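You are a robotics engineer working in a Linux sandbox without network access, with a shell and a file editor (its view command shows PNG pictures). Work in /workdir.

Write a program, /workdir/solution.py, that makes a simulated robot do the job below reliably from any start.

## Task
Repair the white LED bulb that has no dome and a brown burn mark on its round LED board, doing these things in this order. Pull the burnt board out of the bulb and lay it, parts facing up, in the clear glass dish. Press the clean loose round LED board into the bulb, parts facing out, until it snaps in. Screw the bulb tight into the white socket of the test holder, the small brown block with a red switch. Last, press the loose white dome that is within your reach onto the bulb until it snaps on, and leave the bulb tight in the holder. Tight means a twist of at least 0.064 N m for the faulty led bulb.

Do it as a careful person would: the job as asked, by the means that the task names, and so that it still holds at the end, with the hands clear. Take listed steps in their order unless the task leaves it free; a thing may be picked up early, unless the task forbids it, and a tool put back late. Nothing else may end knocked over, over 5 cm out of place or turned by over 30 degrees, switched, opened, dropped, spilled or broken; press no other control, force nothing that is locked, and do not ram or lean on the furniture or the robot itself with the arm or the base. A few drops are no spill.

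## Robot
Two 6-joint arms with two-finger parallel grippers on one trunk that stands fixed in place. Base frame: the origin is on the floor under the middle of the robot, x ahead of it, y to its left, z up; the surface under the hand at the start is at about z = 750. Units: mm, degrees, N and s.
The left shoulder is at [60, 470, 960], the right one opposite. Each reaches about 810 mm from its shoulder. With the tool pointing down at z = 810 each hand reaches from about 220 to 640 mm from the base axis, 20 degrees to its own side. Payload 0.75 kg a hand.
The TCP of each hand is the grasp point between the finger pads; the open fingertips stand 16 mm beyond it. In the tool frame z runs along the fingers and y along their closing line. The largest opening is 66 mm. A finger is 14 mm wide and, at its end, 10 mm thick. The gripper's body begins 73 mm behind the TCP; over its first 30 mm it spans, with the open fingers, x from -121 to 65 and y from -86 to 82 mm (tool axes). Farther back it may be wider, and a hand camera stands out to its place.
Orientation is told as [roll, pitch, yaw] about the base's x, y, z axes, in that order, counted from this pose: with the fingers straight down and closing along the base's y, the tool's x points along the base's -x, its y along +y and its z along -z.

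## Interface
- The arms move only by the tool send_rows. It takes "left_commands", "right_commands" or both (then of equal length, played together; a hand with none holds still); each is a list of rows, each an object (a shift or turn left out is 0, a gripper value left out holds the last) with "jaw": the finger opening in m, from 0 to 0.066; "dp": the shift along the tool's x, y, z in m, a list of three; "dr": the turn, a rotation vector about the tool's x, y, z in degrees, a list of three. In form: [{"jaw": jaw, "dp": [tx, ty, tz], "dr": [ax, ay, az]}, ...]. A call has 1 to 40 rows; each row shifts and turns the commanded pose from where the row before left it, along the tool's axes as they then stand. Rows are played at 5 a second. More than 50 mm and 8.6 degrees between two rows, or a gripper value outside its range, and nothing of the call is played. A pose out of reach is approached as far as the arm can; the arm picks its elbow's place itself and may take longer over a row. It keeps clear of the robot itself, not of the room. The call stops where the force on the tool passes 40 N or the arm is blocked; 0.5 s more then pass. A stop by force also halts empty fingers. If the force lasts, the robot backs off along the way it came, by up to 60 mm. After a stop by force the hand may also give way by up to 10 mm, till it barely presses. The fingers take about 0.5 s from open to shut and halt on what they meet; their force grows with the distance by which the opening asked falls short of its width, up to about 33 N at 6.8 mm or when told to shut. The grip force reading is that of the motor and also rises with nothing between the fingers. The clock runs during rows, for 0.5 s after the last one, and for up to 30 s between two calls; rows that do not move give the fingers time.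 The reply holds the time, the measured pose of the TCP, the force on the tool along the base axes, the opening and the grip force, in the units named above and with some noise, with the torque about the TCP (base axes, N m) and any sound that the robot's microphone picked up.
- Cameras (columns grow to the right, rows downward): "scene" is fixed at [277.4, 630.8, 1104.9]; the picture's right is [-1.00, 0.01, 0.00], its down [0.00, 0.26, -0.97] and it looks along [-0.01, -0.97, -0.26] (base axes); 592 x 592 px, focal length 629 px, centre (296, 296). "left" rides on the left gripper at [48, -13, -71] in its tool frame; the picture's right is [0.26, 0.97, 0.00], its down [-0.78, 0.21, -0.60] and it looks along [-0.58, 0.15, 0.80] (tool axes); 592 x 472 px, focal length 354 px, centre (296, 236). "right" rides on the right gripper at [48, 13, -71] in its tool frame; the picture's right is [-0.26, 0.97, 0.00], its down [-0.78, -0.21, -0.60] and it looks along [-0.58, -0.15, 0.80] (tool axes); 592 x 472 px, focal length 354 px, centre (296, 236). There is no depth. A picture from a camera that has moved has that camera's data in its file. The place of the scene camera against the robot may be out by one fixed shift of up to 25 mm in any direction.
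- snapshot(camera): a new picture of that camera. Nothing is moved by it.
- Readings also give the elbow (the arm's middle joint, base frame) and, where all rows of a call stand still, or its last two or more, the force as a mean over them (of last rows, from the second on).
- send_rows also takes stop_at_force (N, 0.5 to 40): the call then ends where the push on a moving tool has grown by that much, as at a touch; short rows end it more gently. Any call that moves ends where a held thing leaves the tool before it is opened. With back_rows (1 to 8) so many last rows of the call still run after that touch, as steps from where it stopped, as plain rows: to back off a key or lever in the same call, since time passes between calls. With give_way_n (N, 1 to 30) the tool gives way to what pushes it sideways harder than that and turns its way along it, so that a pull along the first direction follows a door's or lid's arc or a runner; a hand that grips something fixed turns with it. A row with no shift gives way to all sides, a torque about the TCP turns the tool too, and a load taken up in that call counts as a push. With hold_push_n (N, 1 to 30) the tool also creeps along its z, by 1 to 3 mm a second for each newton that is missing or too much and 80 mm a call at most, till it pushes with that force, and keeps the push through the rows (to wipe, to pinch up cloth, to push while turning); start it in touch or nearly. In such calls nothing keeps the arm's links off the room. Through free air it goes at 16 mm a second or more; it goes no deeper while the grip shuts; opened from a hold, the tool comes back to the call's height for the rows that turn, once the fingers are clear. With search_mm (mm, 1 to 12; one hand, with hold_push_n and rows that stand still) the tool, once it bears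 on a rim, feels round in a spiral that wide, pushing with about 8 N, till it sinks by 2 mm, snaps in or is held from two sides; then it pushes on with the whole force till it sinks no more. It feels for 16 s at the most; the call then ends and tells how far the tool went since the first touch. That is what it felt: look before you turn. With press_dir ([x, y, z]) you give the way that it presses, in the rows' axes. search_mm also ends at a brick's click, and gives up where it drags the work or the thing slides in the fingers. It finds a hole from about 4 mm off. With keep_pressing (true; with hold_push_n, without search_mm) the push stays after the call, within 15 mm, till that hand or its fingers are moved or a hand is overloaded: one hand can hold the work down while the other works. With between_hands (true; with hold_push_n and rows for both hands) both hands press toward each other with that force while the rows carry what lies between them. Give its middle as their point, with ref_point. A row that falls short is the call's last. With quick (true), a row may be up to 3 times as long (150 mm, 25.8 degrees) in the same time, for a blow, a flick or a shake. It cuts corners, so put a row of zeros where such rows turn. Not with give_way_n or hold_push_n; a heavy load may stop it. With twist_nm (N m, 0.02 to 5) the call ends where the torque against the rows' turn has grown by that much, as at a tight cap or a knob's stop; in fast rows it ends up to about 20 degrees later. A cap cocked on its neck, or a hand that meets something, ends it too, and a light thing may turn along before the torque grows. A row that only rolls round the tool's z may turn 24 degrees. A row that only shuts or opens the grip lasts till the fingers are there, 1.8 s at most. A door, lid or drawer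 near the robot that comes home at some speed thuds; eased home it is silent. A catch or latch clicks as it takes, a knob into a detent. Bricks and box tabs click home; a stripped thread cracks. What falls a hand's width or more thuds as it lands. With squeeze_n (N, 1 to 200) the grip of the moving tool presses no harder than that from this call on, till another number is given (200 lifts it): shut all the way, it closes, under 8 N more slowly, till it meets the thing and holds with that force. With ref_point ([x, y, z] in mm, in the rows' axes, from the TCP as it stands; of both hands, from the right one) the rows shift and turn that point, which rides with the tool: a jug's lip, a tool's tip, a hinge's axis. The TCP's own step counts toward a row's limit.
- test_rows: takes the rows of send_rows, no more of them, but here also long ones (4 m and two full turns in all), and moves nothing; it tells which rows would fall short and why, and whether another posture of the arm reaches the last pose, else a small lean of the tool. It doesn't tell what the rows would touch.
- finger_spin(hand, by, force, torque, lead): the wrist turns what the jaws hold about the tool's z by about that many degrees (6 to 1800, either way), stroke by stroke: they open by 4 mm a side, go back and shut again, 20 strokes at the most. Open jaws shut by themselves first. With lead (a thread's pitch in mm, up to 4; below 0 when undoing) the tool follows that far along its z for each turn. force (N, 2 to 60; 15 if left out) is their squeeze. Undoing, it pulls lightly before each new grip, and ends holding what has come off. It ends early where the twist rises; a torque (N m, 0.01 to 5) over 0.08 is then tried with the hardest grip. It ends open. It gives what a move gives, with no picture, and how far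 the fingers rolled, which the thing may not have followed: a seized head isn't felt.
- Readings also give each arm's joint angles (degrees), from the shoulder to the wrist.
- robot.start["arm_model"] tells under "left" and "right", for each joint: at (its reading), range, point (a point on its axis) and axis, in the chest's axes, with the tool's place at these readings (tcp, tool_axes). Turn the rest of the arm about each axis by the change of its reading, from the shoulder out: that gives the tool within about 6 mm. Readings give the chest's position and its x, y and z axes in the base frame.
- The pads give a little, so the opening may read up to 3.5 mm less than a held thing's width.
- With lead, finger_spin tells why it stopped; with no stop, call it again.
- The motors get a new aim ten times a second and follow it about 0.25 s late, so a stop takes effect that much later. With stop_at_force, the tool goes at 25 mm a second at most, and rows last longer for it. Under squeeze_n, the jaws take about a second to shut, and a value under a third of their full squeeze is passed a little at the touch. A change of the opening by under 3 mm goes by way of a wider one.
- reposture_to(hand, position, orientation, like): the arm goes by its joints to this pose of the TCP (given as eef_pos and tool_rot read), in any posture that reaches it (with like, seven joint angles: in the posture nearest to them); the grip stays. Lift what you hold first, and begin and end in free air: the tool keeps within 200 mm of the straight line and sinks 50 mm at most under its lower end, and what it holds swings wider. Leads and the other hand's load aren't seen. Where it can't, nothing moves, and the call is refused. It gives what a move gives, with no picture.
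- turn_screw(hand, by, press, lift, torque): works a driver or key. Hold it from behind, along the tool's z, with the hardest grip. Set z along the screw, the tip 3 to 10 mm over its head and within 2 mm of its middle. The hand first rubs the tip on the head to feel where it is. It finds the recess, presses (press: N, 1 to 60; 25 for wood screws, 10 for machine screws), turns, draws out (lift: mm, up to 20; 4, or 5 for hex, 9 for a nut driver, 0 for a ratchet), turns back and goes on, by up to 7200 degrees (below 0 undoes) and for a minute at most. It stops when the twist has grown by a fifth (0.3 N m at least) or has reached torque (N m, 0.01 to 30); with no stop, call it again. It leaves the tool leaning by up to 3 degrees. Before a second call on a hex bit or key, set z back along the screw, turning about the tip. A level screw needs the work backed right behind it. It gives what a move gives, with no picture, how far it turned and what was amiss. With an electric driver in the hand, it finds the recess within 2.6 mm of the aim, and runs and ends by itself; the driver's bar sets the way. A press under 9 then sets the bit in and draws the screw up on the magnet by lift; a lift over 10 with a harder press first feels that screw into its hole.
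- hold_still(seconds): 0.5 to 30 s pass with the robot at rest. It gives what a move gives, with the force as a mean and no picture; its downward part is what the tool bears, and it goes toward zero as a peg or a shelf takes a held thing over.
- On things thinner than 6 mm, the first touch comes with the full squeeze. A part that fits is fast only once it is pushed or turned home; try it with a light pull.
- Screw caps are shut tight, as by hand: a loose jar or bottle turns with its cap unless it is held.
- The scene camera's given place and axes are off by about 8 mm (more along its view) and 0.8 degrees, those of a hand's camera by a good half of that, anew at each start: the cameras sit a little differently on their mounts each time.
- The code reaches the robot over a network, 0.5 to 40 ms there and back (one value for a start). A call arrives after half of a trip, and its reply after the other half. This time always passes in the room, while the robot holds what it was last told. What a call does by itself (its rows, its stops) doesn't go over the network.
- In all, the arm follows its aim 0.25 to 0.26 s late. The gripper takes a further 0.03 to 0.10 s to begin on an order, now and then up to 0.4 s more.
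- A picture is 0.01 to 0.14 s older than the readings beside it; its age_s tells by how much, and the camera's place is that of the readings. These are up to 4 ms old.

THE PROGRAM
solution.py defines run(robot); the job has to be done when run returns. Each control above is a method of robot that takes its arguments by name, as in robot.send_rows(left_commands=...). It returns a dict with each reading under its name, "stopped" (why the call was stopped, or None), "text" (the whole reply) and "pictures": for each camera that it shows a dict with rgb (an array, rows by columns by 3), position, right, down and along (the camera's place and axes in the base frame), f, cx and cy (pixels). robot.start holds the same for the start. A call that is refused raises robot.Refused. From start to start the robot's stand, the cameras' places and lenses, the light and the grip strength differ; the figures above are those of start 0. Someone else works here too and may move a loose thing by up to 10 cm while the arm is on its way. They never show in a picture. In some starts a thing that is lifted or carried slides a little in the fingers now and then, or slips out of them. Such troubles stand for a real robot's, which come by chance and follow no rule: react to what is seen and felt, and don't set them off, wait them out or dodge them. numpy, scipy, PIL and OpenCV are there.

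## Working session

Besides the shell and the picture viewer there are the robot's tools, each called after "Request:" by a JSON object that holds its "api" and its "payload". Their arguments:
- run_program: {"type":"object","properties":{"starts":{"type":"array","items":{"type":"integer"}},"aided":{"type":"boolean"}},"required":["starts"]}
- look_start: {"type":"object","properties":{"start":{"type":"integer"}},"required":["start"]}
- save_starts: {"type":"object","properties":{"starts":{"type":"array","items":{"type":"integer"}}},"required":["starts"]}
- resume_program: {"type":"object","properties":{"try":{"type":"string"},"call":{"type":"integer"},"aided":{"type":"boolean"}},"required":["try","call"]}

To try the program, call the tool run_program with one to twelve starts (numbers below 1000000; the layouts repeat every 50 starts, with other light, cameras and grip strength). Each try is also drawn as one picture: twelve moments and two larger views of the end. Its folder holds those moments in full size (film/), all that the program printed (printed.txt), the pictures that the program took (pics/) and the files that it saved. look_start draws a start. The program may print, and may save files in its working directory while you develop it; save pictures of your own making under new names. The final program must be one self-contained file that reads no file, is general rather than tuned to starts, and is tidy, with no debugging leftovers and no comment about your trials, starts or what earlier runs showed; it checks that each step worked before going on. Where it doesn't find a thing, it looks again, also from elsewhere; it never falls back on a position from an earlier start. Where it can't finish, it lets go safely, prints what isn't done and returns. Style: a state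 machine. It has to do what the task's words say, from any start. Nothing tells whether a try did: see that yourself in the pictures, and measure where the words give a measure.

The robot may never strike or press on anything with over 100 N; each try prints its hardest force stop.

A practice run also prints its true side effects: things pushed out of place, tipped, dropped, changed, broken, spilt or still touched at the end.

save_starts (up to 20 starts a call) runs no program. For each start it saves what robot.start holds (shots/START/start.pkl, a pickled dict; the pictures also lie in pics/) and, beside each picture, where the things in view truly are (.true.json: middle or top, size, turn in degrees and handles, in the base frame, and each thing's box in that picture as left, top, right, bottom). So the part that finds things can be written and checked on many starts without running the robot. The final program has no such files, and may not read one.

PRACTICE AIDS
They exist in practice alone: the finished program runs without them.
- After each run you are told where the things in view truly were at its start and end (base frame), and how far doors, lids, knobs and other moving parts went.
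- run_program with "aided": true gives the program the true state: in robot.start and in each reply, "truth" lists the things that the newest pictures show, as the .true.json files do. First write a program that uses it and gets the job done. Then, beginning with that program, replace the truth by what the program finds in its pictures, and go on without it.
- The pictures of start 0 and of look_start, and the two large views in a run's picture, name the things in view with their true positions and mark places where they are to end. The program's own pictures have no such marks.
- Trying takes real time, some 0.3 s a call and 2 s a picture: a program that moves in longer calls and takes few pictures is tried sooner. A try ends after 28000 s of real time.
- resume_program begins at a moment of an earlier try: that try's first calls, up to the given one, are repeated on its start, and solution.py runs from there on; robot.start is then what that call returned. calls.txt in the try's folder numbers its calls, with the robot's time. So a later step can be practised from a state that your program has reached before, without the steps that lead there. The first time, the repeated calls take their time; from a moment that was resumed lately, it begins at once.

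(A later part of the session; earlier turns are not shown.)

View /workdir/v/m.png

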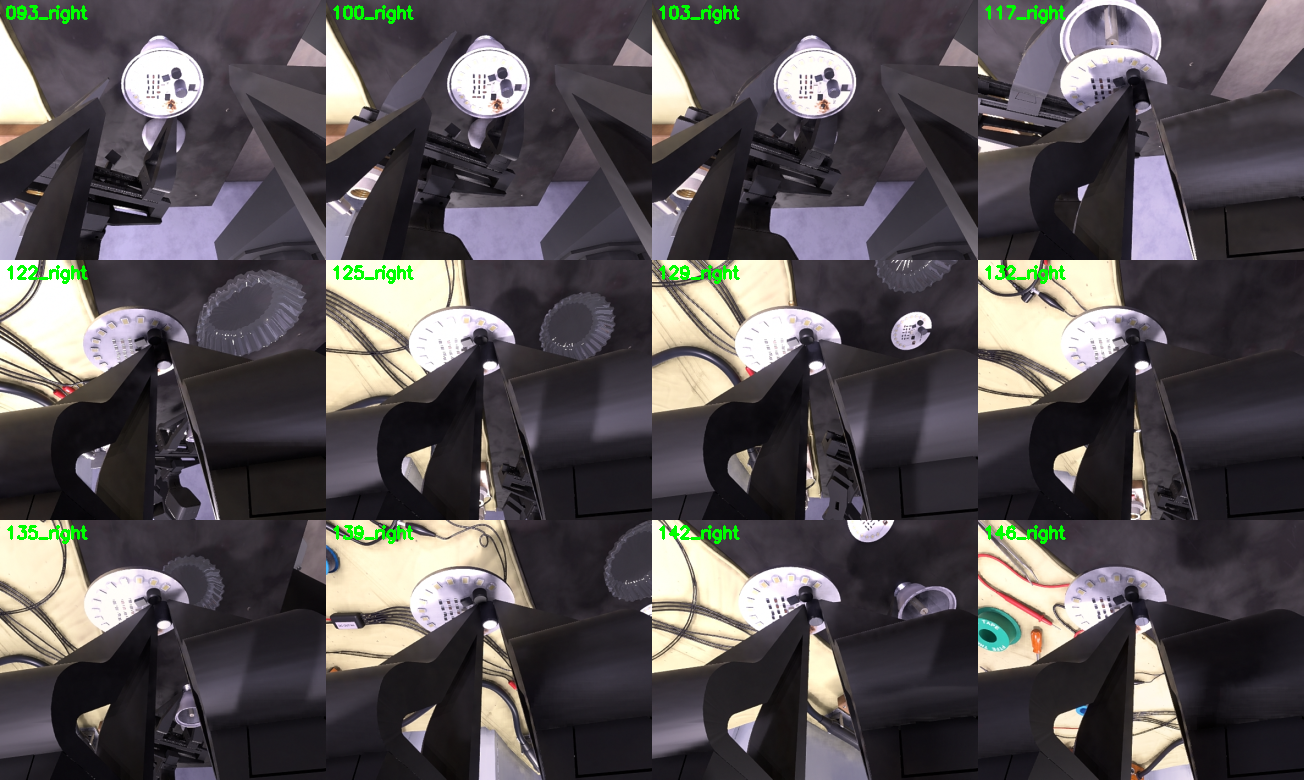

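```bash
cd /workdir && wc -l src/*.py dev/*.py && cat mk.sh && cat src/a_geometry.py src/b_arm.py
```

```text
    98 src/a_geometry.py
   261 src/b_arm.py
   182 src/c_calibration.py
   272 src/d_vision.py
   123 src/e_space.py
   446 src/f_job.py
    40 dev/base.py
    66 dev/base2.py
    27 dev/common.py
    18 dev/e1.py
    28 dev/e10.py
    23 dev/e11.py
    21 dev/e12.py
    15 dev/e13.py
    22 dev/e14.py
    21 dev/e15.py
    17 dev/e16.py
    17 dev/e17.py
    23 dev/e18.py
     4 dev/e19.py
    19 dev/e2.py
    16 dev/e3.py
    29 dev/e4.py
    18 dev/e5.py
    45 dev/e6.py
    42 dev/e7.py
     8 dev/e8.py
    24 dev/e9.py
    25 dev/hooks.py
    17 dev/main.py
    53 dev/off.py
    31 dev/rec.py
  2051 total
#!/bin/bash
echo "$@" > /workdir/dev/resume.txt
cat /workdir/src/[a-f]_*.py /workdir/dev/rec.py /workdir/dev/hooks.py /workdir/dev/main.py > /workdir/solution.py
python3 -m pyflakes /workdir/solution.py 2>/dev/null || python3 -m py_compile /workdir/solution.py
from dataclasses import dataclass, field
from enum import Enum
from itertools import product

import cv2
import numpy as np
from scipy import ndimage
from scipy.spatial.transform import Rotation

# ---------------------------------------------------------------------------
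# Geometry (mm; radians unless a name or a call says degrees)
# ---------------------------------------------------------------------------
EX, EY, UP = np.eye(3)
TOOL_DOWN = np.diag([-1.0, 1.0, -1.0])
rad, deg, norm = np.radians, np.degrees, np.linalg.norm


class Trouble(Exception):
    """A step did not work; the state machine decides how to go on."""


class Stopped(Trouble):
    """The robot ended a move early."""


def turn(vector):
    return cv2.Rodrigues(np.asarray(vector, float))[0]


def turn_vector(matrix):
    return Rotation.from_matrix(matrix).as_rotvec()


def skew(v):
    return np.cross(np.eye(3), np.asarray(v)[..., None, :])


def unit(v):
    return v / norm(v, axis=-1, keepdims=True)


def wrap(angle):
    return (angle + np.pi) % (2 * np.pi) - np.pi


def heading(angle):
    return np.stack([np.cos(angle), np.sin(angle), np.zeros_like(angle)], -1)


def circle(count):
    return heading(np.arange(count) * 2 * np.pi / count)


def bearing(v):
    return np.arctan2(v[1], v[0])


def tool_axes(camera_side, lean=0.0):
    """Fingers down, the hand's camera toward a bearing, the wrist leaning to that side (degrees)."""
    return turn(UP * rad(camera_side + 180)) @ turn(-EY * rad(lean)) @ TOOL_DOWN


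@dataclass
class Pose:
    p: np.ndarray
    R: np.ndarray = field(default_factory=lambda: np.eye(3))

    def __matmul__(self, other):
        return Pose(self.p + self.R @ other.p, self.R @ other.R)

    def inverse(self):
        return Pose(-self.R.T @ self.p, self.R.T)

    def place(self, points):
        return np.asarray(points, float) @ self.R.T + self.p

    def shifted(self, shift):
        return Pose(self.p + shift, self.R)

    def spun(self, degrees):
        """Turned about its own z."""
        return Pose(self.p, self.R @ turn(UP * rad(degrees)))

    def toward(self, other, part):
        swing = turn_vector(other.R @ self.R.T)
        return Pose(self.p + part * (other.p - self.p), turn(part * swing) @ self.R)

    def gap(self, other):
        """Distance in mm and angle in degrees to another pose."""
        return norm(other.p - self.p), deg(norm(turn_vector(other.R @ self.R.T)))

    @property
    def tilt(self):
        return deg(np.arccos(np.clip(self.R[2, 2], -1, 1)))

    @property
    def yaw(self):
        return deg(bearing(self.R[:, 0]))


# ---------------------------------------------------------------------------
# Arms
# ---------------------------------------------------------------------------
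JAW_OPEN = 66.0
FINGERTIP = np.array([3.45, 0.0, 16.0])
JOINT_LOW = rad([-170, -85, 8, -170, -100, -170])
JOINT_HIGH = rad([170, 79, 160, 170, 123, 170])
FRICTION_BAND = rad([0.15, 1.05, 0.33, 0.16, 0.18, 0.1])
ROW_MM, ROW_DEG, ROWS_PER_CALL = 48.0, 8.2, 40


class Chain:
    """Kinematics of one arm: waist, shoulder, elbow and a roll-pitch-roll wrist."""

    def __init__(self, start, hand):
        model = start["arm_model"][hand]
        points = np.array(model["point"])
        self.shoulder = points[1] + start["chest position"]
        self.upper = norm(points[3] - points[1])
        self.fore = norm(points[5] - points[3])
        self.hand = norm(model["tcp"] - points[5])
        self.mirror = np.sign(model["axis"][0][2])

    def frames(self, q):
        """The tool's pose, and a point and the direction of each joint's axis."""
        waist = turn(UP * q[0])
        elbow = self.shoulder + self.upper * waist @ [np.sin(q[1]), 0, np.cos(q[1])]
        fore = waist @ turn(EY * (q[1] + q[2]))
        wrist = elbow + self.fore * fore[:, 2]
        rolled = fore @ turn(UP * q[3])
        tool = rolled @ turn(EY * q[4]) @ turn(UP * q[5])
        points = np.array([self.shoulder, self.shoulder, elbow, wrist, wrist, wrist])
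        axes = np.array([UP, waist[:, 1], waist[:, 1], fore[:, 2], rolled[:, 1], tool[:, 2]])
        return Pose(wrist + self.hand * tool[:, 2], tool), points, axes

    def forward(self, q):
        return self.frames(q)[0]

    def jacobian(self, q, point):
        _, points, axes = self.frames(q)
        return np.vstack([np.cross(axes, point - points).T, axes.T])

    def inverse(self, pose, near):
        """Joint angles for a pose, with the wrist posture that is nearest to `near`."""
        reach = pose.p - self.hand * pose.R[:, 2] - self.shoulder
        cosine = (reach @ reach - self.upper ** 2 - self.fore ** 2) / (2 * self.upper * self.fore)
        elbow = np.arccos(np.clip(cosine, -1, 1))
        shoulder = np.arctan2(norm(reach[:2]), reach[2]) - np.arctan2(
            self.fore * np.sin(elbow), self.upper + self.fore * np.cos(elbow))
        waist = bearing(reach)
        rest = (turn(UP * waist) @ turn(EY * (shoulder + elbow))).T @ pose.R
        roll, pitch = bearing(rest[:, 2]), np.arccos(np.clip(rest[2, 2], -1, 1))
        if abs(wrap(roll - near[3])) > np.pi / 2:
            roll, pitch = wrap(roll + np.pi), -pitch
        spin = bearing((turn(UP * roll) @ turn(EY * pitch)).T @ rest[:, 0])
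        return np.array([waist, shoulder, elbow, roll, pitch, spin])


def within_limits(q):
    return bool(np.all(q >= JOINT_LOW) and np.all(q <= JOINT_HIGH))


@dataclass
class View:
    """A picture with the pose of its camera (x right, y down, z along)."""
    rgb: np.ndarray
    f: float
    centre: np.ndarray
    camera: Pose
    arm: "Arm" = None
    joints: np.ndarray = None
    width: float = JAW_OPEN
    cover: np.ndarray = None
    light: np.ndarray = None

    def project(self, points):
        local = (np.asarray(points, float) - self.camera.p) @ self.camera.R
        return self.centre - 0.5 + self.f * local[..., :2] / np.maximum(local[..., 2:], 1.0)

    def rays(self, pixels):
        flat = (np.asarray(pixels, float) + 0.5 - self.centre) / self.f
        return unit(np.concatenate([flat, np.ones_like(flat[..., :1])], -1) @ self.camera.R.T)


def make_view(picture):
    axes = np.array([picture["right"], picture["down"], picture["along"]]).T
    camera = Pose(np.array(picture["position"], float), Rotation.from_matrix(axes).as_matrix())
    return View(np.asarray(picture["rgb"]), picture["f"], np.array([picture["cx"], picture["cy"]]), camera)


class Rig:
    """The robot, its latest readings and all that it has heard."""

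    def __init__(self, robot):
        self.robot = robot
        self.readings = robot.start
        self.sounds = []

    def call(self, control, **arguments):
        try:
            self.readings = getattr(self.robot, control)(**arguments)
        except self.robot.Refused as refusal:
            raise Trouble(f"{control} was refused: {refusal}") from None
        self.sounds += [line for line in self.readings["text"].splitlines() if line.startswith("heard")]
        return self.readings

    def heard(self, sound, since):
        return any(sound in line for line in self.sounds[since:])


class Arm:
    """One arm in calibrated coordinates: true joint angles are the readings plus `offsets`."""

    def __init__(self, rig, hand):
        self.rig, self.hand = rig, hand
        self.chain = Chain(rig.robot.start, hand)
        self.offsets = np.zeros(6)
        self.bias = np.zeros(6)
        self.jaw = JAW_OPEN
        self.command = self.read_pose()
        camera = self.command.inverse() @ make_view(rig.robot.start["pictures"][hand]).camera
        self.mount = camera

    def reading(self, name):
        return self.rig.readings[f"{self.hand}_{name}"]

    def read_pose(self):
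        axes = Rotation.from_euler("xyz", self.reading("tool_rot"), degrees=True).as_matrix()
        return Pose(np.array(self.reading("eef_pos"), float), axes @ TOOL_DOWN)

    def read_joints(self):
        forearm_roll = rad(self.reading("joint angles")[4]) * self.chain.mirror
        return self.chain.inverse(self.read_pose(), [0, 0, 0, forearm_roll])

    @property
    def joints(self):
        return self.read_joints() + self.offsets

    @property
    def pose(self):
        return self.chain.forward(self.joints)

    @property
    def width(self):
        return float(self.reading("width"))

    @property
    def twist(self):
        """The torque about the fingers' axis in N m, against a clockwise turn."""
        return -float(np.dot(self.reading("moment"), self.read_pose().R[:, 2]))

    def solve(self, pose):
        """Joint angles for a true pose with the forearm upright, or None out of reach."""
        q = self.chain.inverse(pose, np.zeros(6))
        return q if within_limits(q - self.offsets) else None

    def viewpoint(self, target, axes, distance, slope):
        """The tool's pose that shows a point at (right, down) slopes from the camera's axis."""
        sight = axes @ self.mount.R @ unit(np.r_[slope, 1.0])
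        return Pose(target - distance * sight - axes @ self.mount.p, axes)

    def look(self):
        view = make_view(self.rig.robot.snapshot(camera=self.hand)["pictures"][self.hand])
        view.arm, view.joints, view.width = self, self.read_joints(), self.width
        view.camera = self.pose @ self.mount
        return view

    def aim(self, q, before):
        """The readings to ask for so as to get to true joint angles against sag and friction."""
        lead = FRICTION_BAND * np.clip((q - before) / rad(0.05), -1, 1)
        return np.clip(q - self.offsets + self.bias + lead, JOINT_LOW - rad(3), JOINT_HIGH + rad(2))

    def learn(self, before, wanted):
        """Take in how far a move through free air fell short."""
        asked, went = wanted - before, self.joints - before
        stuck = (np.abs(asked) > rad(0.05)) & (went * np.sign(asked) < rad(0.05))
        self.bias += np.where(stuck, 1.0, 0.6) * np.clip(asked - went, -rad(0.6), rad(0.6))

    def send(self, poses, **options):
        """Play commanded poses, one row each."""
        for first in range(0, len(poses), ROWS_PER_CALL):
            rows = []
            for pose in poses[first:first + ROWS_PER_CALL]:
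                step = self.command.inverse() @ pose
                rows.append({"jaw": self.jaw / 1000, "dp": (step.p / 1000).round(7).tolist(),
                             "dr": deg(turn_vector(step.R)).round(5).tolist()})
                self.command = pose
            self.call("send_rows", **{f"{self.hand}_commands": rows}, **options)

    def call(self, control, **arguments):
        stopped = self.rig.call(control, **arguments)["stopped"]
        if stopped:
            self.command = self.read_pose()
            raise Stopped(f"the {self.hand} hand was {stopped}")

    def follow(self, path):
        """Play a path of true joint angles."""
        poses, last = [], self.joints
        for q in path:
            before, pose = (poses or [self.command])[-1], self.chain.forward(self.aim(q, last))
            distance, angle = before.gap(pose)
            count = int(np.ceil(max(distance / ROW_MM, angle / ROW_DEG, 0.1)))
            poses += [before.toward(pose, (k + 1) / count) for k in range(count)]
            last = q
        self.send(poses)

    def move(self, goal, step=10.0):
        """Go straight to a true pose by `step` mm a row."""
        start, q = self.pose, self.joints
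        distance, angle = start.gap(goal)
        count = int(np.ceil(max(distance / step, angle / 6.0, 0.1)))
        path = []
        for k in range(count):
            q = self.chain.inverse(start.toward(goal, (k + 1) / count), q)
            path.append(q)
        if not within_limits(q - self.offsets):
            raise Trouble(f"the {self.hand} hand cannot reach its goal")
        self.follow(path)

    def swing(self, q):
        """Go by the joints to true joint angles, through free air."""
        start = self.joints
        count = int(np.ceil(max(np.abs(q - start).max() / rad(100), 0.1)))
        for k in range(count):
            before, wanted = self.joints, start + (q - start) * (k + 1) / count
            aim = self.aim(wanted, before)
            pose = self.chain.forward(aim)
            angles = Rotation.from_matrix(pose.R @ TOOL_DOWN).as_euler("xyz", degrees=True)
            like = np.insert(deg(aim) * np.where([1, 0, 0, 1, 0, 1], self.chain.mirror, 1), 2, 0.0)
            self.call("reposture_to", hand=self.hand, position=pose.p.tolist(),
                      orientation=angles.tolist(), like=like.tolist())
            self.command = pose
        self.learn(before, q)

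    def settle(self, goal, across=0.6, height=1.0, tries=12):
        """Bring the tool to a true pose in free air, against the joints' friction."""
        for _ in range(tries):
            miss = goal.p - self.pose.p
            if norm(miss[:2]) < across and abs(miss[2]) < height and self.pose.gap(goal)[1] < 0.8:
                return
            before = self.joints
            wanted = self.chain.inverse(goal, before)
            self.follow([wanted])
            self.learn(before, wanted)
        if self.pose.gap(goal)[0] > 3 + 2 * height:
            raise Trouble(f"the {self.hand} hand does not get to its goal")

    def roll(self, degrees, step, **options):
        """Turn clockwise about the fingers' axis."""
        count = int(np.ceil(abs(degrees) / step))
        self.send([self.command @ Pose(np.zeros(3), turn(UP * rad(degrees) * (k + 1) / count))
                   for k in range(count)], **options)

    def rest(self):
        self.send([self.command])

    def grip(self, width, squeeze=200):
        self.jaw = width
        self.send([self.command] * 2, squeeze_n=squeeze)
```

```bash
cd /workdir && cat src/c_calibration.py
```

```text
# ---------------------------------------------------------------------------
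# Self-calibration: joint offsets and camera mounts from overlapping pictures
# ---------------------------------------------------------------------------
BENCH_GUESS = 750.0
PARAMETER_SPREAD = np.r_[rad([1.0, 1.0, 1.0, 4.0, 4.0, 4.0]), [3.5] * 3, rad([0.4] * 3)]
READING_SPREAD = np.r_[[0.3] * 3, rad([0.05] * 3)]
FINGER_HULL = np.array([[x * w, y, z] for x in (-1, 1) for w, z, ys in
                        ((5, 16, (0, 3)), (31, -48, (4, 26)), (31, -58, (4, 26))) for y in ys], float)


def finger_mask(view, grow):
    """Pixels that the hand's fingers and their load may cover, widened by `grow` pixels."""
    mask = np.zeros(view.rgb.shape[:2], np.uint8)
    inside = View(view.rgb, view.f, view.centre, view.arm.mount)
    hulls = [(FINGER_HULL + EY * view.width / 2) * [1, side, 1] for side in (-1, 1)]
    for hull in hulls + ([] if view.cover is None else [view.cover]):
        cv2.fillConvexPoly(mask, cv2.convexHull(inside.project(hull).round().astype(np.int32)), 1)
    return cv2.dilate(mask, cv2.getStructuringElement(cv2.MORPH_ELLIPSE, (2 * grow + 1,) * 2)) > 0


def find_features(view):
    grey = cv2.cvtColor(view.rgb, cv2.COLOR_RGB2GRAY).astype(np.float32)
    stretched = (255 * np.clip(np.log((grey + 8) / 20) / np.log(263 / 20), 0, 1)).astype(np.uint8)
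    sift = cv2.SIFT_create(1500, contrastThreshold=0.012, enable_precise_upscale=True)
    keys, descriptors = sift.detectAndCompute(stretched, (~finger_mask(view, 16)).astype(np.uint8))
    if descriptors is None:
        return np.zeros((0, 3)), np.zeros((0, 128), np.float32)
    spots = np.array([(*key.pt, key.size) for key in keys])
    return spots, np.sqrt(descriptors / descriptors.sum(1, keepdims=True))


def match_pair(view_a, features_a, view_b, features_b):
    """Index pairs of features that look alike and agree with one camera motion."""
    (spots_a, look_a), (spots_b, look_b) = features_a, features_b
    if min(len(spots_a), len(spots_b)) < 15:
        return []
    distance = np.sqrt(np.maximum(2 - 2 * look_a @ look_b.T, 0))
    rows, best = np.arange(len(distance)), distance.argmin(1)
    two = np.partition(distance, 1, axis=1)
    a = rows[(two[:, 0] < 0.8 * two[:, 1]) & (distance.argmin(0)[best] == rows)]
    b = best[a]
    across = np.cross(view_a.rays(spots_a[a, :2]), view_b.rays(spots_b[b, :2]))
    apart = np.abs(unit(across) @ (view_a.camera.p - view_b.camera.p))
    keep = (apart < 70) & (norm(spots_a[a, :2] - spots_b[b, :2], axis=1) > 2)
    a, b = a[keep], b[keep]
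    if len(a) < 14:
        return []
    flat_a, flat_b = ((s[:, :2] + 0.5 - v.centre) / v.f for s, v in ((spots_a[a], view_a), (spots_b[b], view_b)))
    _, agree = cv2.findEssentialMat(flat_a, flat_b, np.eye(3), cv2.USAC_FAST, 0.999, 1.0 / view_a.f, 300)
    if agree is None or agree.sum() < 12:
        return []
    return list(zip(a[agree.ravel() > 0], b[agree.ravel() > 0]))


def find_tracks(views):
    """Sightings as rows of (view, point, column, row, size)."""
    features = [find_features(view) for view in views]
    parent = {}

    def root(node):
        while parent.setdefault(node, node) != node:
            parent[node] = node = parent[parent[node]]
        return node

    for i, view in enumerate(views):
        for j in range(i):
            for a, b in match_pair(view, features[i], views[j], features[j]):
                parent[root((i, a))] = root((j, b))
    groups = {}
    for node in list(parent):
        groups.setdefault(root(node), []).append(node)
    tracks = [g for g in groups.values() if len({i for i, _ in g}) == len(g)]
    return np.array([(i, n, *features[i][0][k]) for n, g in enumerate(tracks) for i, k in g]).reshape(-1, 5)


def sum_by(index, values, count):
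    total = np.zeros((count,) + values.shape[1:])
    np.add.at(total, index, values)
    return total


class Calibration:
    """Bundle adjustment of the cameras' poses, tied to the arms' models and to a level bench."""

    def __init__(self, arms, views):
        self.arms, self.views = arms, views
        self.given_mounts = [arm.mount for arm in arms]
        self.parameters = np.zeros((len(arms), 12))
        self.bench = BENCH_GUESS
        seen = find_tracks(views)
        if len(seen) < 200:
            raise Trouble("the pictures have too little in common to calibrate the arms")
        self.view_of, self.point_of = seen[:, 0].astype(int), seen[:, 1].astype(int)
        self.pixels, self.trust = seen[:, 2:4], 1 / (0.3 ** 2 * (1 + (seen[:, 4] / 6) ** 2))
        self.points = self.triangulate()
        self.errors = None
        for step in range(36):
            self.improve(max(0.6, 30 * 0.8 ** step), max(1.0, 30 * 0.85 ** step))

    def triangulate(self):
        rays = np.zeros((len(self.pixels), 3))
        for i, view in enumerate(self.views):
            rays[self.view_of == i] = view.rays(self.pixels[self.view_of == i])
        origins = np.array([view.camera.p for view in self.views])[self.view_of]
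        weights = np.eye(3) - rays[:, :, None] * rays[:, None] + 0.003 * np.outer(UP, UP)
        anchors = origins + rays * (self.bench - origins[:, 2:]) / np.minimum(rays[:, 2:], -0.2)
        count = self.point_of.max() + 1
        return np.linalg.solve(sum_by(self.point_of, weights, count),
                               sum_by(self.point_of, weights @ anchors[..., None], count))[..., 0]

    def model_terms(self, normal, gradient):
        """Add the ties between each camera pose and its arm's model, and the models' priors."""
        first = 6 * len(self.views)
        for i, view in enumerate(self.views):
            arm = view.arm
            q = view.joints + arm.offsets
            tool = arm.chain.forward(q)
            expected = tool @ arm.mount
            miss = np.r_[view.camera.p - expected.p, turn_vector(view.camera.R @ expected.R.T)] / READING_SPREAD
            slope = np.zeros((6, len(gradient)))
            slope[:, 6 * i:6 * i + 6] = np.eye(6)
            column = first + 12 * self.arms.index(arm)
            slope[:, column:column + 6] = -arm.chain.jacobian(q, expected.p)
            slope[:, column + 6:column + 12] = -np.kron(np.eye(2), tool.R)
            slope /= READING_SPREAD[:, None]
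            normal += slope.T @ slope
            gradient += slope.T @ miss
        priors = np.r_[np.tile(PARAMETER_SPREAD, len(self.arms)), 5.0] ** -2
        normal[first:, first:] += np.diag(priors)
        gradient[first:] += priors * np.r_[self.parameters.ravel(), self.bench - BENCH_GUESS]

    def improve(self, pixel_scale, level_scale):
        """One robust Gauss-Newton step, with the points eliminated."""
        views, points = len(self.views), len(self.points)
        axes = np.array([view.camera.R for view in self.views])[self.view_of]
        f = np.array([view.f for view in self.views])[self.view_of, None]
        centres = np.array([view.centre for view in self.views])[self.view_of] - 0.5
        offset = self.points[self.point_of] - np.array([view.camera.p for view in self.views])[self.view_of]
        local = np.einsum("nji,nj->ni", axes, offset)
        depth = np.maximum(local[:, 2:], 20.0)
        miss = centres + f * local[:, :2] / depth - self.pixels
        self.errors = norm(miss, axis=1)
        weight = (self.trust * (local[:, 2] > 20) / (1 + (self.errors / pixel_scale) ** 2))[:, None, None]
        lens = np.concatenate([np.broadcast_to(np.eye(2), (len(f), 2, 2)), -(local[:, :2] / depth)[..., None]], 2)
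        by_point = (f / depth)[..., None] * lens @ axes.transpose(0, 2, 1)
        by_view = np.concatenate([-by_point, by_point @ skew(offset)], 2)
        point_t, view_t = weight * by_point.transpose(0, 2, 1), weight * by_view.transpose(0, 2, 1)

        size = 6 * views + self.parameters.size + 1
        normal, gradient = np.zeros((size, size)), np.zeros(size)
        for i, block in enumerate(sum_by(self.view_of, view_t @ by_view, views)):
            normal[6 * i:6 * i + 6, 6 * i:6 * i + 6] = block
        gradient[:6 * views] = sum_by(self.view_of, view_t @ miss[..., None], views).ravel()
        point_normal = sum_by(self.point_of, point_t @ by_point, points) + 1e-4 * np.eye(3)
        point_gradient = sum_by(self.point_of, point_t @ miss[..., None], points)[..., 0]
        link = np.zeros((size, points, 3))
        link[:6 * views].reshape(views, 6, points, 3)[self.view_of, :, self.point_of] = view_t @ by_point

        height = self.points[:, 2] - self.bench
        level = 0.1 / (1 + (height / (2 * level_scale)) ** 2) ** 2 / level_scale ** 2
        point_normal[:, 2, 2] += level
        point_gradient[:, 2] += level * height
        link[-1, :, 2] = -level
        normal[-1, -1] += level.sum()
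        gradient[-1] -= level @ height
        self.model_terms(normal, gradient)

        spread = np.linalg.inv(point_normal)
        reduced = np.einsum("anj,njk->ank", link, spread, optimize=True).reshape(size, -1)
        link = link.reshape(size, -1)
        change = -np.linalg.solve(normal - reduced @ link.T, gradient - reduced @ point_gradient.ravel())
        pull = point_gradient + (change @ link).reshape(points, 3)
        self.points -= np.clip(np.einsum("nij,nj->ni", spread, pull), -100, 100)
        for view, step in zip(self.views, change[:6 * views].reshape(views, 6)):
            view.camera = Pose(view.camera.p + step[:3], turn(step[3:]) @ view.camera.R)
        self.parameters += change[6 * views:-1].reshape(-1, 12)
        self.bench += change[-1]
        for arm, given, values in zip(self.arms, self.given_mounts, self.parameters):
            arm.offsets = values[:6].copy()
            arm.mount = Pose(given.p + values[6:9], turn(values[9:]) @ given.R)
```

```bash
cd /workdir && cat src/d_vision.py src/e_space.py
```

```text
# ---------------------------------------------------------------------------
# The parts. A board's frame lies on its upper face with the notch toward -x;
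# the bulb's and the socket's lie in their rims, the dome's in its opening.
# ---------------------------------------------------------------------------
BOARD_RADIUS, BOARD_THICKNESS = 26.4, 2.0
NOTCH_END, NOTCH_HALF_WIDTH = -19.3, 2.8
CAPACITOR, CAPACITOR_RADIUS, CAPACITOR_HEIGHT = np.array([-12.0, -2.6, 0.0]), 4.0, 11.3
INDUCTOR, BURN_SPOT = np.array([-8.9, -12.3, 0.0]), np.array([-7.0, 17.0, 0.0])
BULB_RADIUS, BULB_MOUTH, BULB_HEIGHT, BOARD_DEPTH = 29.2, 27.7, 73.0, 1.2
SOCKET_RADIUS, SOCKET_BORE, SOCKET_HEIGHT = 19.5, 14.0, 50.0
DOME_RADIUS, DOME_HEIGHT = 29.7, 37.0
DOME_PROFILE = [(0, 28.2), (2.5, 29.3), (7, 29.7), (12, 29.0), (16, 27.9), (20, 26.1), (24, 23.9),
                (28, 21.3), (31, 17.8), (34, 13.0), (36.5, 7.0)]


def level_edges(points, darkward):
    """An outline is rows of: a point, the way to its dark side, the way along the edge."""
    return np.hstack([points, darkward, np.cross(UP, darkward)])


def ring(radius, z=0.0, count=90, dark_outside=True):
    return level_edges(radius * circle(count) + z * UP, circle(count) * (1 if dark_outside else -1))


def board_edges(z=0.0):
    rim = ring(BOARD_RADIUS, z)
    rim = rim[(rim[:, 0] > 0) | (np.abs(rim[:, 1]) > NOTCH_HALF_WIDTH + 1)]
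    sides = [[x, side * NOTCH_HALF_WIDTH, z, 0, -side, 0]
             for side in (-1, 1) for x in np.linspace(NOTCH_END - 1, 1.5 - BOARD_RADIUS, 6)]
    notch = np.array(sides + [[NOTCH_END, y, z, -1, 0, 0] for y in (-1.5, 0, 1.5)])
    return np.vstack([rim, level_edges(notch[:, :3], notch[:, 3:])])


def dome_edges(view, pose):
    """The dome's silhouette as one camera sees it."""
    shell = np.vstack([radius * circle(120) + z * UP for z, radius in DOME_PROFILE])
    eye = pose.inverse().place(view.camera.p)
    ahead = unit(UP * DOME_HEIGHT / 3 - eye)
    side = unit(np.cross(ahead, EX if abs(ahead[0]) < 0.8 else EY))
    outward = circle(90)[:, :2] @ [side, np.cross(ahead, side)]
    flat = (shell - eye) / ((shell - eye) @ ahead)[:, None]
    return np.hstack([shell[(flat @ outward.T).argmax(0)], outward, np.cross(ahead, outward)])


@dataclass(frozen=True, eq=False)
class Part:
    name: str
    level: float        # height of its frame when it stands on the bench
    rings: list         # (radius, z) of its round edges; the radius is negative where the inside is dark
    edges: object       # its outline, or a function of the view that gives it
    balls: np.ndarray   # (x, y, z, radius) of balls that enclose it
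    face: float = None  # z of its LED board, if it shows one
    burnt: bool = None


def ball_ring(count, radius, z, size):
    return np.c_[radius * circle(count) + z * UP, np.full(count, size)]


RIM_EDGES = np.vstack([ring(BULB_RADIUS), ring(BULB_MOUTH, dark_outside=False)])
BULB_BALLS = np.array([[0, 0, -59, 14], [0, 0, -38, 20], [0, 0, -12, 31.5]])
BOARD_BALLS = np.vstack([ball_ring(6, 18, 0, 10), [0, 0, 0, 13]])
BULB = Part("bulb", BULB_HEIGHT, [(BULB_RADIUS, 0)], np.vstack([RIM_EDGES, board_edges(-BOARD_DEPTH)]),
            BULB_BALLS, -BOARD_DEPTH)
BURNT_BOARD, CLEAN_BOARD = (Part(name, BOARD_THICKNESS, [(BOARD_RADIUS, 0)], board_edges(), BOARD_BALLS, 0.0, burnt)
                            for name, burnt in (("burnt board", True), ("clean board", False)))
DISH = Part("glass dish", 0.0, [(44.5, 24)], None, ball_ring(12, 36, 14, 12))
DOME = Part("dome", 0.0, [(30.5, 8)], dome_edges, np.vstack([ball_ring(6, 19, 10, 12), [0, 0, 15, 23]]))
SOCKET = Part("socket", SOCKET_HEIGHT, [(-SOCKET_BORE, 0), (SOCKET_RADIUS, 0), (28, -19)],
              np.vstack([ring(SOCKET_BORE, dark_outside=False), ring(SOCKET_RADIUS, count=45)]),
              np.array([[0, 0, -20, 29]]))


# ---------------------------------------------------------------------------
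# Fitting outlines to pictures
# ---------------------------------------------------------------------------
EDGE_NOISE, BLOOM = 1.5, 0.5  # pixels; bright things look a little larger than they are


def lightness(view):
    """The picture on a scale with even noise; not a number where the hand hides it."""
    if view.light is None:
        light = cv2.GaussianBlur(np.sqrt(view.rgb.astype(np.float32).mean(2) + 4), (0, 0), 0.6)
        view.light = np.where(finger_mask(view, 4), np.nan, light)
    return view.light


def sample(image, pixels):
    return ndimage.map_coordinates(image, [pixels[..., 1], pixels[..., 0]], order=1, cval=np.nan)


def find_edges(view, edges, pose, reach):
    """Near each outline point, the step from light to dark: (pixel, normal, strength)."""
    pixels = view.project(pose.place(edges[:, :3]))
    across = view.project(pose.place(edges[:, :3] + 0.1 * edges[:, 3:6])) - pixels
    along = view.project(pose.place(edges[:, :3] + 0.1 * edges[:, 6:])) - pixels
    normals = unit(along[:, ::-1] * [1, -1])
    normals *= np.sign((normals * across).sum(1))[:, None]
    span = max(1.5, reach * view.f / norm(pose.p - view.camera.p))
    steps = np.arange(-span - 1, span + 1.01, 0.5)
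    profiles = sample(lightness(view), pixels[:, None] + steps[:, None] * normals[:, None])
    drop = profiles[:, :-2] - profiles[:, 2:]
    whole = np.isfinite(drop).all(1)
    drop = np.nan_to_num(drop)
    best = np.clip((drop * (1 - 0.4 * (steps[1:-1] / span) ** 2)).argmax(1), 1, drop.shape[1] - 2)
    before, peak, after = (drop[np.arange(len(drop)), best + k] for k in (-1, 0, 1))
    fine = np.clip((after - before) / np.maximum(2 * (2 * peak - before - after), 1e-6), -1, 1)
    found = pixels + (steps[best + 1] + 0.5 * fine)[:, None] * normals
    return found, normals, np.where(whole, np.clip(peak - 0.3, 0, 1), np.nan)


def fit_outline(views, edges, guess, spread, reaches=(3.0, 2.0, 1.0, 0.7)):
    """The pose that lays an outline on the pictures' edges, and the share of it that they bear out.

    `spread` tells how far the guess may be out: x, y, z in mm, then turns about them in degrees.
    """
    spread = np.r_[spread[:3], rad(spread[3:]), [BLOOM] * len(views)]
    change = np.zeros(len(spread))

    def moved(values):
        return Pose(guess.p + values[:3], turn(values[3:6]) @ guess.R)

    for reach in reaches:
        seen = []
        for view in views:
            rows = edges(view, moved(change)) if callable(edges) else edges
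            found, normals, strength = find_edges(view, rows, moved(change), reach)
            use = np.isfinite(strength)
            seen.append((view, rows[use, :3], found[use], normals[use], strength[use]))
        strength = np.concatenate([entry[4] for entry in seen])
        if len(strength) < 15:
            return guess, 0.0

        def misses(values):
            pose = moved(values)
            return np.concatenate([((view.project(pose.place(points)) - found) * normals).sum(1) + bloom
                                   for (view, points, found, normals, _), bloom in zip(seen, values[6:])])

        for _ in range(5):
            miss = misses(change)
            slope = np.stack([misses(change + 1e-4 * e) - miss for e in np.eye(len(change))], 1) / 1e-4
            weight = strength / (1 + (miss / (0.7 * reach)) ** 2) ** 2 / EDGE_NOISE ** 2
            normal = slope.T @ (weight[:, None] * slope) + np.diag(spread ** -2)
            change -= np.linalg.solve(normal, slope.T @ (weight * miss) + change / spread ** 2)
    return moved(change), float(np.mean((strength > 0.2) & (np.abs(misses(change)) < 1.2)))


# ---------------------------------------------------------------------------
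# Finding the parts
# ---------------------------------------------------------------------------
CELL = 2.0
SEARCH_CORNER, SEARCH_CELLS = np.array([150.0, -450.0, 0.0]), (290, 440)
DARK_SPOTS = np.array([CAPACITOR + 2 * UP, CAPACITOR + 5 * UP, INDUCTOR + 2 * UP,
                       [-4, 8.5, 1], [-2.3, -7.5, 1], [-22.5, 0, 0], BURN_SPOT])
PLAIN_SPOTS = np.vstack([radius * circle(24) for radius in (14, 18, 22)])
STANDING = np.array([3, 3, 0.5, 0.01, 0.01, 2])


def ring_evidence(view, radius, z, faint):
    """Over the search area: how well a level ring's edge shows at each place, and how much of it is in view."""
    lens = np.array([[view.f, 0, view.centre[0] - 0.5], [0, view.f, view.centre[1] - 0.5], [0, 0, 1]])
    plane = lens @ view.camera.R.T @ np.c_[CELL * EX, CELL * EY, SEARCH_CORNER + z * UP - view.camera.p]
    top = cv2.warpPerspective(cv2.GaussianBlur(lightness(view), (0, 0), 0.8), plane, SEARCH_CELLS,
                              flags=cv2.INTER_LINEAR | cv2.WARP_INVERSE_MAP, borderValue=np.nan)
    rows, columns = np.ogrid[:top.shape[0], :top.shape[1]]
    top[plane[2, 0] * columns + plane[2, 1] * rows + plane[2, 2] < 20] = np.nan
    slopes = np.array(np.gradient(top))
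    steepness = np.hypot(*slopes)
    slopes /= (steepness + 0.1) * (1 + steepness ** 2 if faint else 1)
    reach = int(abs(radius) / CELL) + 3
    offsets = CELL * np.mgrid[-reach:reach + 1, -reach:reach + 1]
    distance = np.maximum(np.hypot(*offsets), 1)
    band = np.exp(-0.5 * ((distance - abs(radius)) / 1.3) ** 2)

    def gather(image, weights):
        return cv2.matchTemplate(np.pad(np.nan_to_num(image).astype(np.float32), reach),
                                 (weights * band / band.sum()).astype(np.float32), cv2.TM_CCORR)

    inward = -np.sign(radius) * sum(gather(slope, offset / distance) for slope, offset in zip(slopes, offsets))
    return inward, gather(np.isfinite(steepness), 1.0)


def candidates(part, views, z, count=4):
    """The likeliest places of a part whose frame lies at height z, as (place, score)."""
    total, weight = 0.0, 0.2
    for view in views:
        shown, seen = np.mean([ring_evidence(view, radius, z + height, part is DISH)
                               for radius, height in part.rings], 0)
        total, weight = total + shown * seen ** 2, weight + seen ** 3
    score = total / weight
    rows, columns = np.mgrid[:score.shape[0], :score.shape[1]]
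    for _ in range(count):
        row, column = np.unravel_index(score.argmax(), score.shape)
        near = np.hypot(rows - row, columns - column) < 7
        peak = near * np.maximum(score - 0.85 * score.max(), 0) + 1e-12 * near
        middle = np.array([np.average(columns, weights=peak), np.average(rows, weights=peak), 0])
        yield SEARCH_CORNER + CELL * middle + z * UP, score.max()
        score[near] = -1


def nearest_views(views, place, count=3):
    """The closest of the pictures that show most of what lies around a place."""
    def shows(view):
        ahead = (place - view.camera.p) @ view.camera.R[:, 2] > 40
        return ahead and np.isfinite(sample(lightness(view), view.project(place + 25 * circle(16)))).mean() > 0.65

    return sorted(filter(shows, views), key=lambda view: norm(view.camera.p - place))[:count]


def board_turn(view, face):
    """By how many degrees a board's dark parts are turned from a pose, and how plainly they show."""
    light = lightness(view) ** 2
    plain = sample(light, view.project(face.place(PLAIN_SPOTS)))
    if np.isfinite(plain).mean() < 0.3:
        return 0.0, 0.0
    turns = np.arange(-180, 180, 3)
    spots = sample(light, view.project([face.spun(angle).place(DARK_SPOTS) for angle in turns]))
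    dark = np.nan_to_num(1 - np.minimum(spots / np.nanpercentile(plain, 70), 1), nan=0.15).mean(1)
    best = turns[ndimage.gaussian_filter1d(dark, 1.5, mode="wrap").argmax()]
    return best, dark.max() - dark[np.abs(wrap(rad(turns - best))) > rad(25)].max()


def is_burnt(view, face):
    red, _, blue = view.rgb.astype(np.float32).transpose(2, 0, 1)
    warmth = (red - blue) / (red + blue + 10)
    around, plain = (sample(warmth, view.project(face.place(spots)))
                     for spots in (BURN_SPOT + 3.5 * circle(16), PLAIN_SPOTS))
    return np.nanmean(np.r_[around, 0]) - np.nanmedian(plain) > 0.035


def recognise(part, views, guess, spread=STANDING):
    """The exact pose of a part that lies near a guess, or None if the pictures show something else."""
    views = nearest_views(views, guess.p)
    if not views:
        return None
    pose, support = fit_outline(views, part.edges, guess, spread)
    if part.face is not None:
        face = pose @ Pose(part.face * UP)
        angle, plainness = max((board_turn(view, face) for view in views), key=lambda found: found[1])
        if plainness < 0.1:
            return None
        pose, support = fit_outline(views, part.edges, pose.spun(angle), spread, (2.0, 1.0, 0.7))
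        if part.burnt not in (None, any(is_burnt(view, pose) for view in views)):
            return None
    return pose if support > 0.6 else None


def detect(part, views, z, spread=STANDING):
    """The pose of an upright part whose frame lies at height z, or None."""
    for place, score in candidates(part, views, z):
        if part is DISH:
            return Pose(place) if score > 0.28 else None
        pose = recognise(part, views, Pose(place), spread) if score > 0.2 else None
        if pose:
            return pose
    return None


def track(part, view, expected):
    """The pose of a held part, which may have slid or swung between the fingers, and its support."""
    spread = np.array([2, 2, 2, 4, 4, 4])
    best = fit_outline([view], part.edges, expected, spread)
    if best[1] < 0.75:
        tool = view.camera @ view.arm.mount.inverse()
        for swing, x, z in product((0, -8, 8, -16, 16), (0, -4, 4), (0, -4, 4, 8)):
            moved = tool @ Pose(FINGERTIP + [x, 0, z], turn(EY * rad(swing))) @ Pose(-FINGERTIP)
            found = fit_outline([view], part.edges, moved @ tool.inverse() @ expected, spread)
            if found[1] > best[1] + 0.05:
                best = found
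    return best


# ---------------------------------------------------------------------------
# What is where, and how the hands keep clear of it
# ---------------------------------------------------------------------------
BODY_BALLS = np.array([[0, y, -90, 24] for y in (-66, -33, 0, 33, 66)]
                      + [[x, y, z, 27] for x, z in ((-98, -108), (-70, -118)) for y in (-10, 10)]
                      + [[-13, 0, -118, 33], [0, 0, -160, 36], [0, 0, -200, 42]], float)
FINGER_BALLS = np.array([[3, 3, 10, 6], [3, 4, 0, 9], [2, 6, -14, 13], [0, 9, -30, 18],
                         [-13, 13, -54, 19], [12, 13, -54, 19]], float)
CAMERA_BALL = np.array([5, 0, -13, 16.0])
STAND_FRONT, STAND_TOP = 190.0, 840.0
CLUTTER_FROM, CLUTTER_HEIGHT, SHELVES_FROM = -45.0, 32.0, 100.0  # counted from the socket
ROOMY, TRAVEL_GAP = 22.0, 14.0


def placed(balls, pose):
    return np.c_[pose.place(balls[:, :3]), balls[:, 3]]


def gap_between(balls, others):
    return (norm(balls[:, None, :3] - others[:, :3], axis=2) - balls[:, 3:] - others[:, 3]).min()


def gap_to_block(balls, outside, top):
    """Clearance to a block that the balls' middles lie `outside` of, sideways."""
    above = balls[:, 2] - top
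    apart = np.hypot(np.maximum(outside, 0), np.maximum(above, 0)) + np.minimum(np.maximum(outside, above), 0)
    return (apart - balls[:, 3]).min()


def strain(q):
    """How ill a posture suits fine work, on the scale of mm of clearance."""
    angles, spare = deg(q), deg(np.minimum(q - JOINT_LOW, JOINT_HIGH - q))
    return 0.7 * max(0, 40 - angles[2]) + 0.7 * max(0, 20 - abs(angles[4])) + np.maximum(10 - spare, 0).sum()


class Space:
    def __init__(self, arms):
        self.arms = arms
        self.bench = BENCH_GUESS
        self.places = {}  # part -> where it was last seen
        self.loads = {}   # arm -> (part, its pose in the tool's frame)

    def holds(self, arm, part):
        return self.loads.get(arm, (None,))[0] is part

    def hand(self, arm, pose, width):
        """Balls round the hand's body, and round its fingers and load."""
        body = np.vstack([BODY_BALLS, CAMERA_BALL + np.r_[arm.mount.p, 0]])
        front = [(FINGER_BALLS + [0, width / 2, 0, 0]) * [1, side, 1, 1] for side in (-1, 1)]
        if arm in self.loads:
            part, in_hand = self.loads[arm]
            front.append(placed(part.balls, in_hand))
        return placed(body, pose), placed(np.vstack(front), pose)

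    def clearance(self, arm, pose, width, touching=(), other_at=None):
        """The least gap round a hand; its fingers and load may meet the parts that it is `touching`."""
        body, front = self.hand(arm, pose, width)
        whole = np.vstack([body, front])
        other = next(each for each in self.arms if each is not arm)
        other_body, other_front = self.hand(other, other_at or other.pose, other.width)
        shared = any(self.holds(other, part) for part in touching)
        gaps = [(body[:, 2] - body[:, 3]).min() - self.bench + 8,
                gap_to_block(whole, whole[:, 0] - STAND_FRONT, STAND_TOP),
                gap_between(whole, other_body), gap_between(body if shared else whole, other_front)]
        if not touching:
            gaps.append((front[:, 2] - front[:, 3]).min() - self.bench)
        if SOCKET in self.places:
            before_socket = self.places[SOCKET].p[0] - whole[:, 0]
            over_clutter = whole if SOCKET not in touching else body
            gaps += [gap_to_block(whole, before_socket + SHELVES_FROM, np.inf),
                     gap_to_block(over_clutter, before_socket[:len(over_clutter)] + CLUTTER_FROM,
                                  self.bench + CLUTTER_HEIGHT)]
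        gaps += [gap_between(body if part in touching else whole, placed(part.balls, place))
                 for part, place in self.places.items()]
        return min(gaps)

    def choose(self, arm, options, width, touching=(), other_at=None):
        """The best of several (cost, poses): all in reach, with room round them and an easy posture."""
        best, best_merit = None, -np.inf
        for cost, poses in sorted(options, key=lambda option: option[0]):
            postures = [arm.solve(pose) for pose in poses]
            if any(q is None for q in postures):
                continue
            cost += max(strain(q) for q in postures)
            if ROOMY - cost > best_merit:
                gap = min(self.clearance(arm, pose, width, touching, other_at) for pose in poses)
                merit = min(gap, ROOMY) - max(0, 10 - gap) - cost
                if gap > 0 and merit > best_merit:
                    best, best_merit = poses, merit
        if best is None:
            raise Trouble(f"the {arm.hand} hand has no free way to its goal")
        return best

    def travel(self, arm, goal):
        """Take a hand through free air to a pose, raising the arm on the way as far as needed."""
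        start, end = arm.joints, arm.solve(goal)
        if end is None:
            raise Trouble(f"the {arm.hand} hand cannot reach its goal")

        def gaps(first, last):
            return np.array([self.clearance(arm, arm.chain.forward(q), arm.width)
                             for q in np.linspace(first, last, 16)])

        ends = gaps(start, end)[[0, -1]]
        best, best_lack = None, np.inf
        for lifts in sorted(product((0, 5, 10, 16, 24), repeat=2), key=sum):
            stops = [q - rad([0, lift, 0, 0, 0, 0]) for q, lift in zip((start, end), lifts)]
            if not all(within_limits(q - arm.offsets) for q, lift in zip(stops, lifts) if lift):
                continue
            middle = gaps(*stops)
            wanted = np.minimum(TRAVEL_GAP, np.minimum(ends[0] - 1 + 4 * np.arange(16), ends[1] - 1 + 4 * np.arange(16)[::-1]))
            lack = max((wanted - middle).max(), min(TRAVEL_GAP, ends[0] - 1) - gaps(start, stops[0]).min(),
                       min(TRAVEL_GAP, ends[1] - 1) - gaps(stops[1], end).min())
            if lack < best_lack:
                best, best_lack = [stops[0]] * bool(lifts[0]) + [stops[1]] * bool(lifts[1]) + [end], lack
            if lack <= 0:
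                break
        if best_lack > TRAVEL_GAP - 3:
            raise Trouble(f"the {arm.hand} hand has no free way to its goal")
        for q in best:
            arm.swing(q)
```

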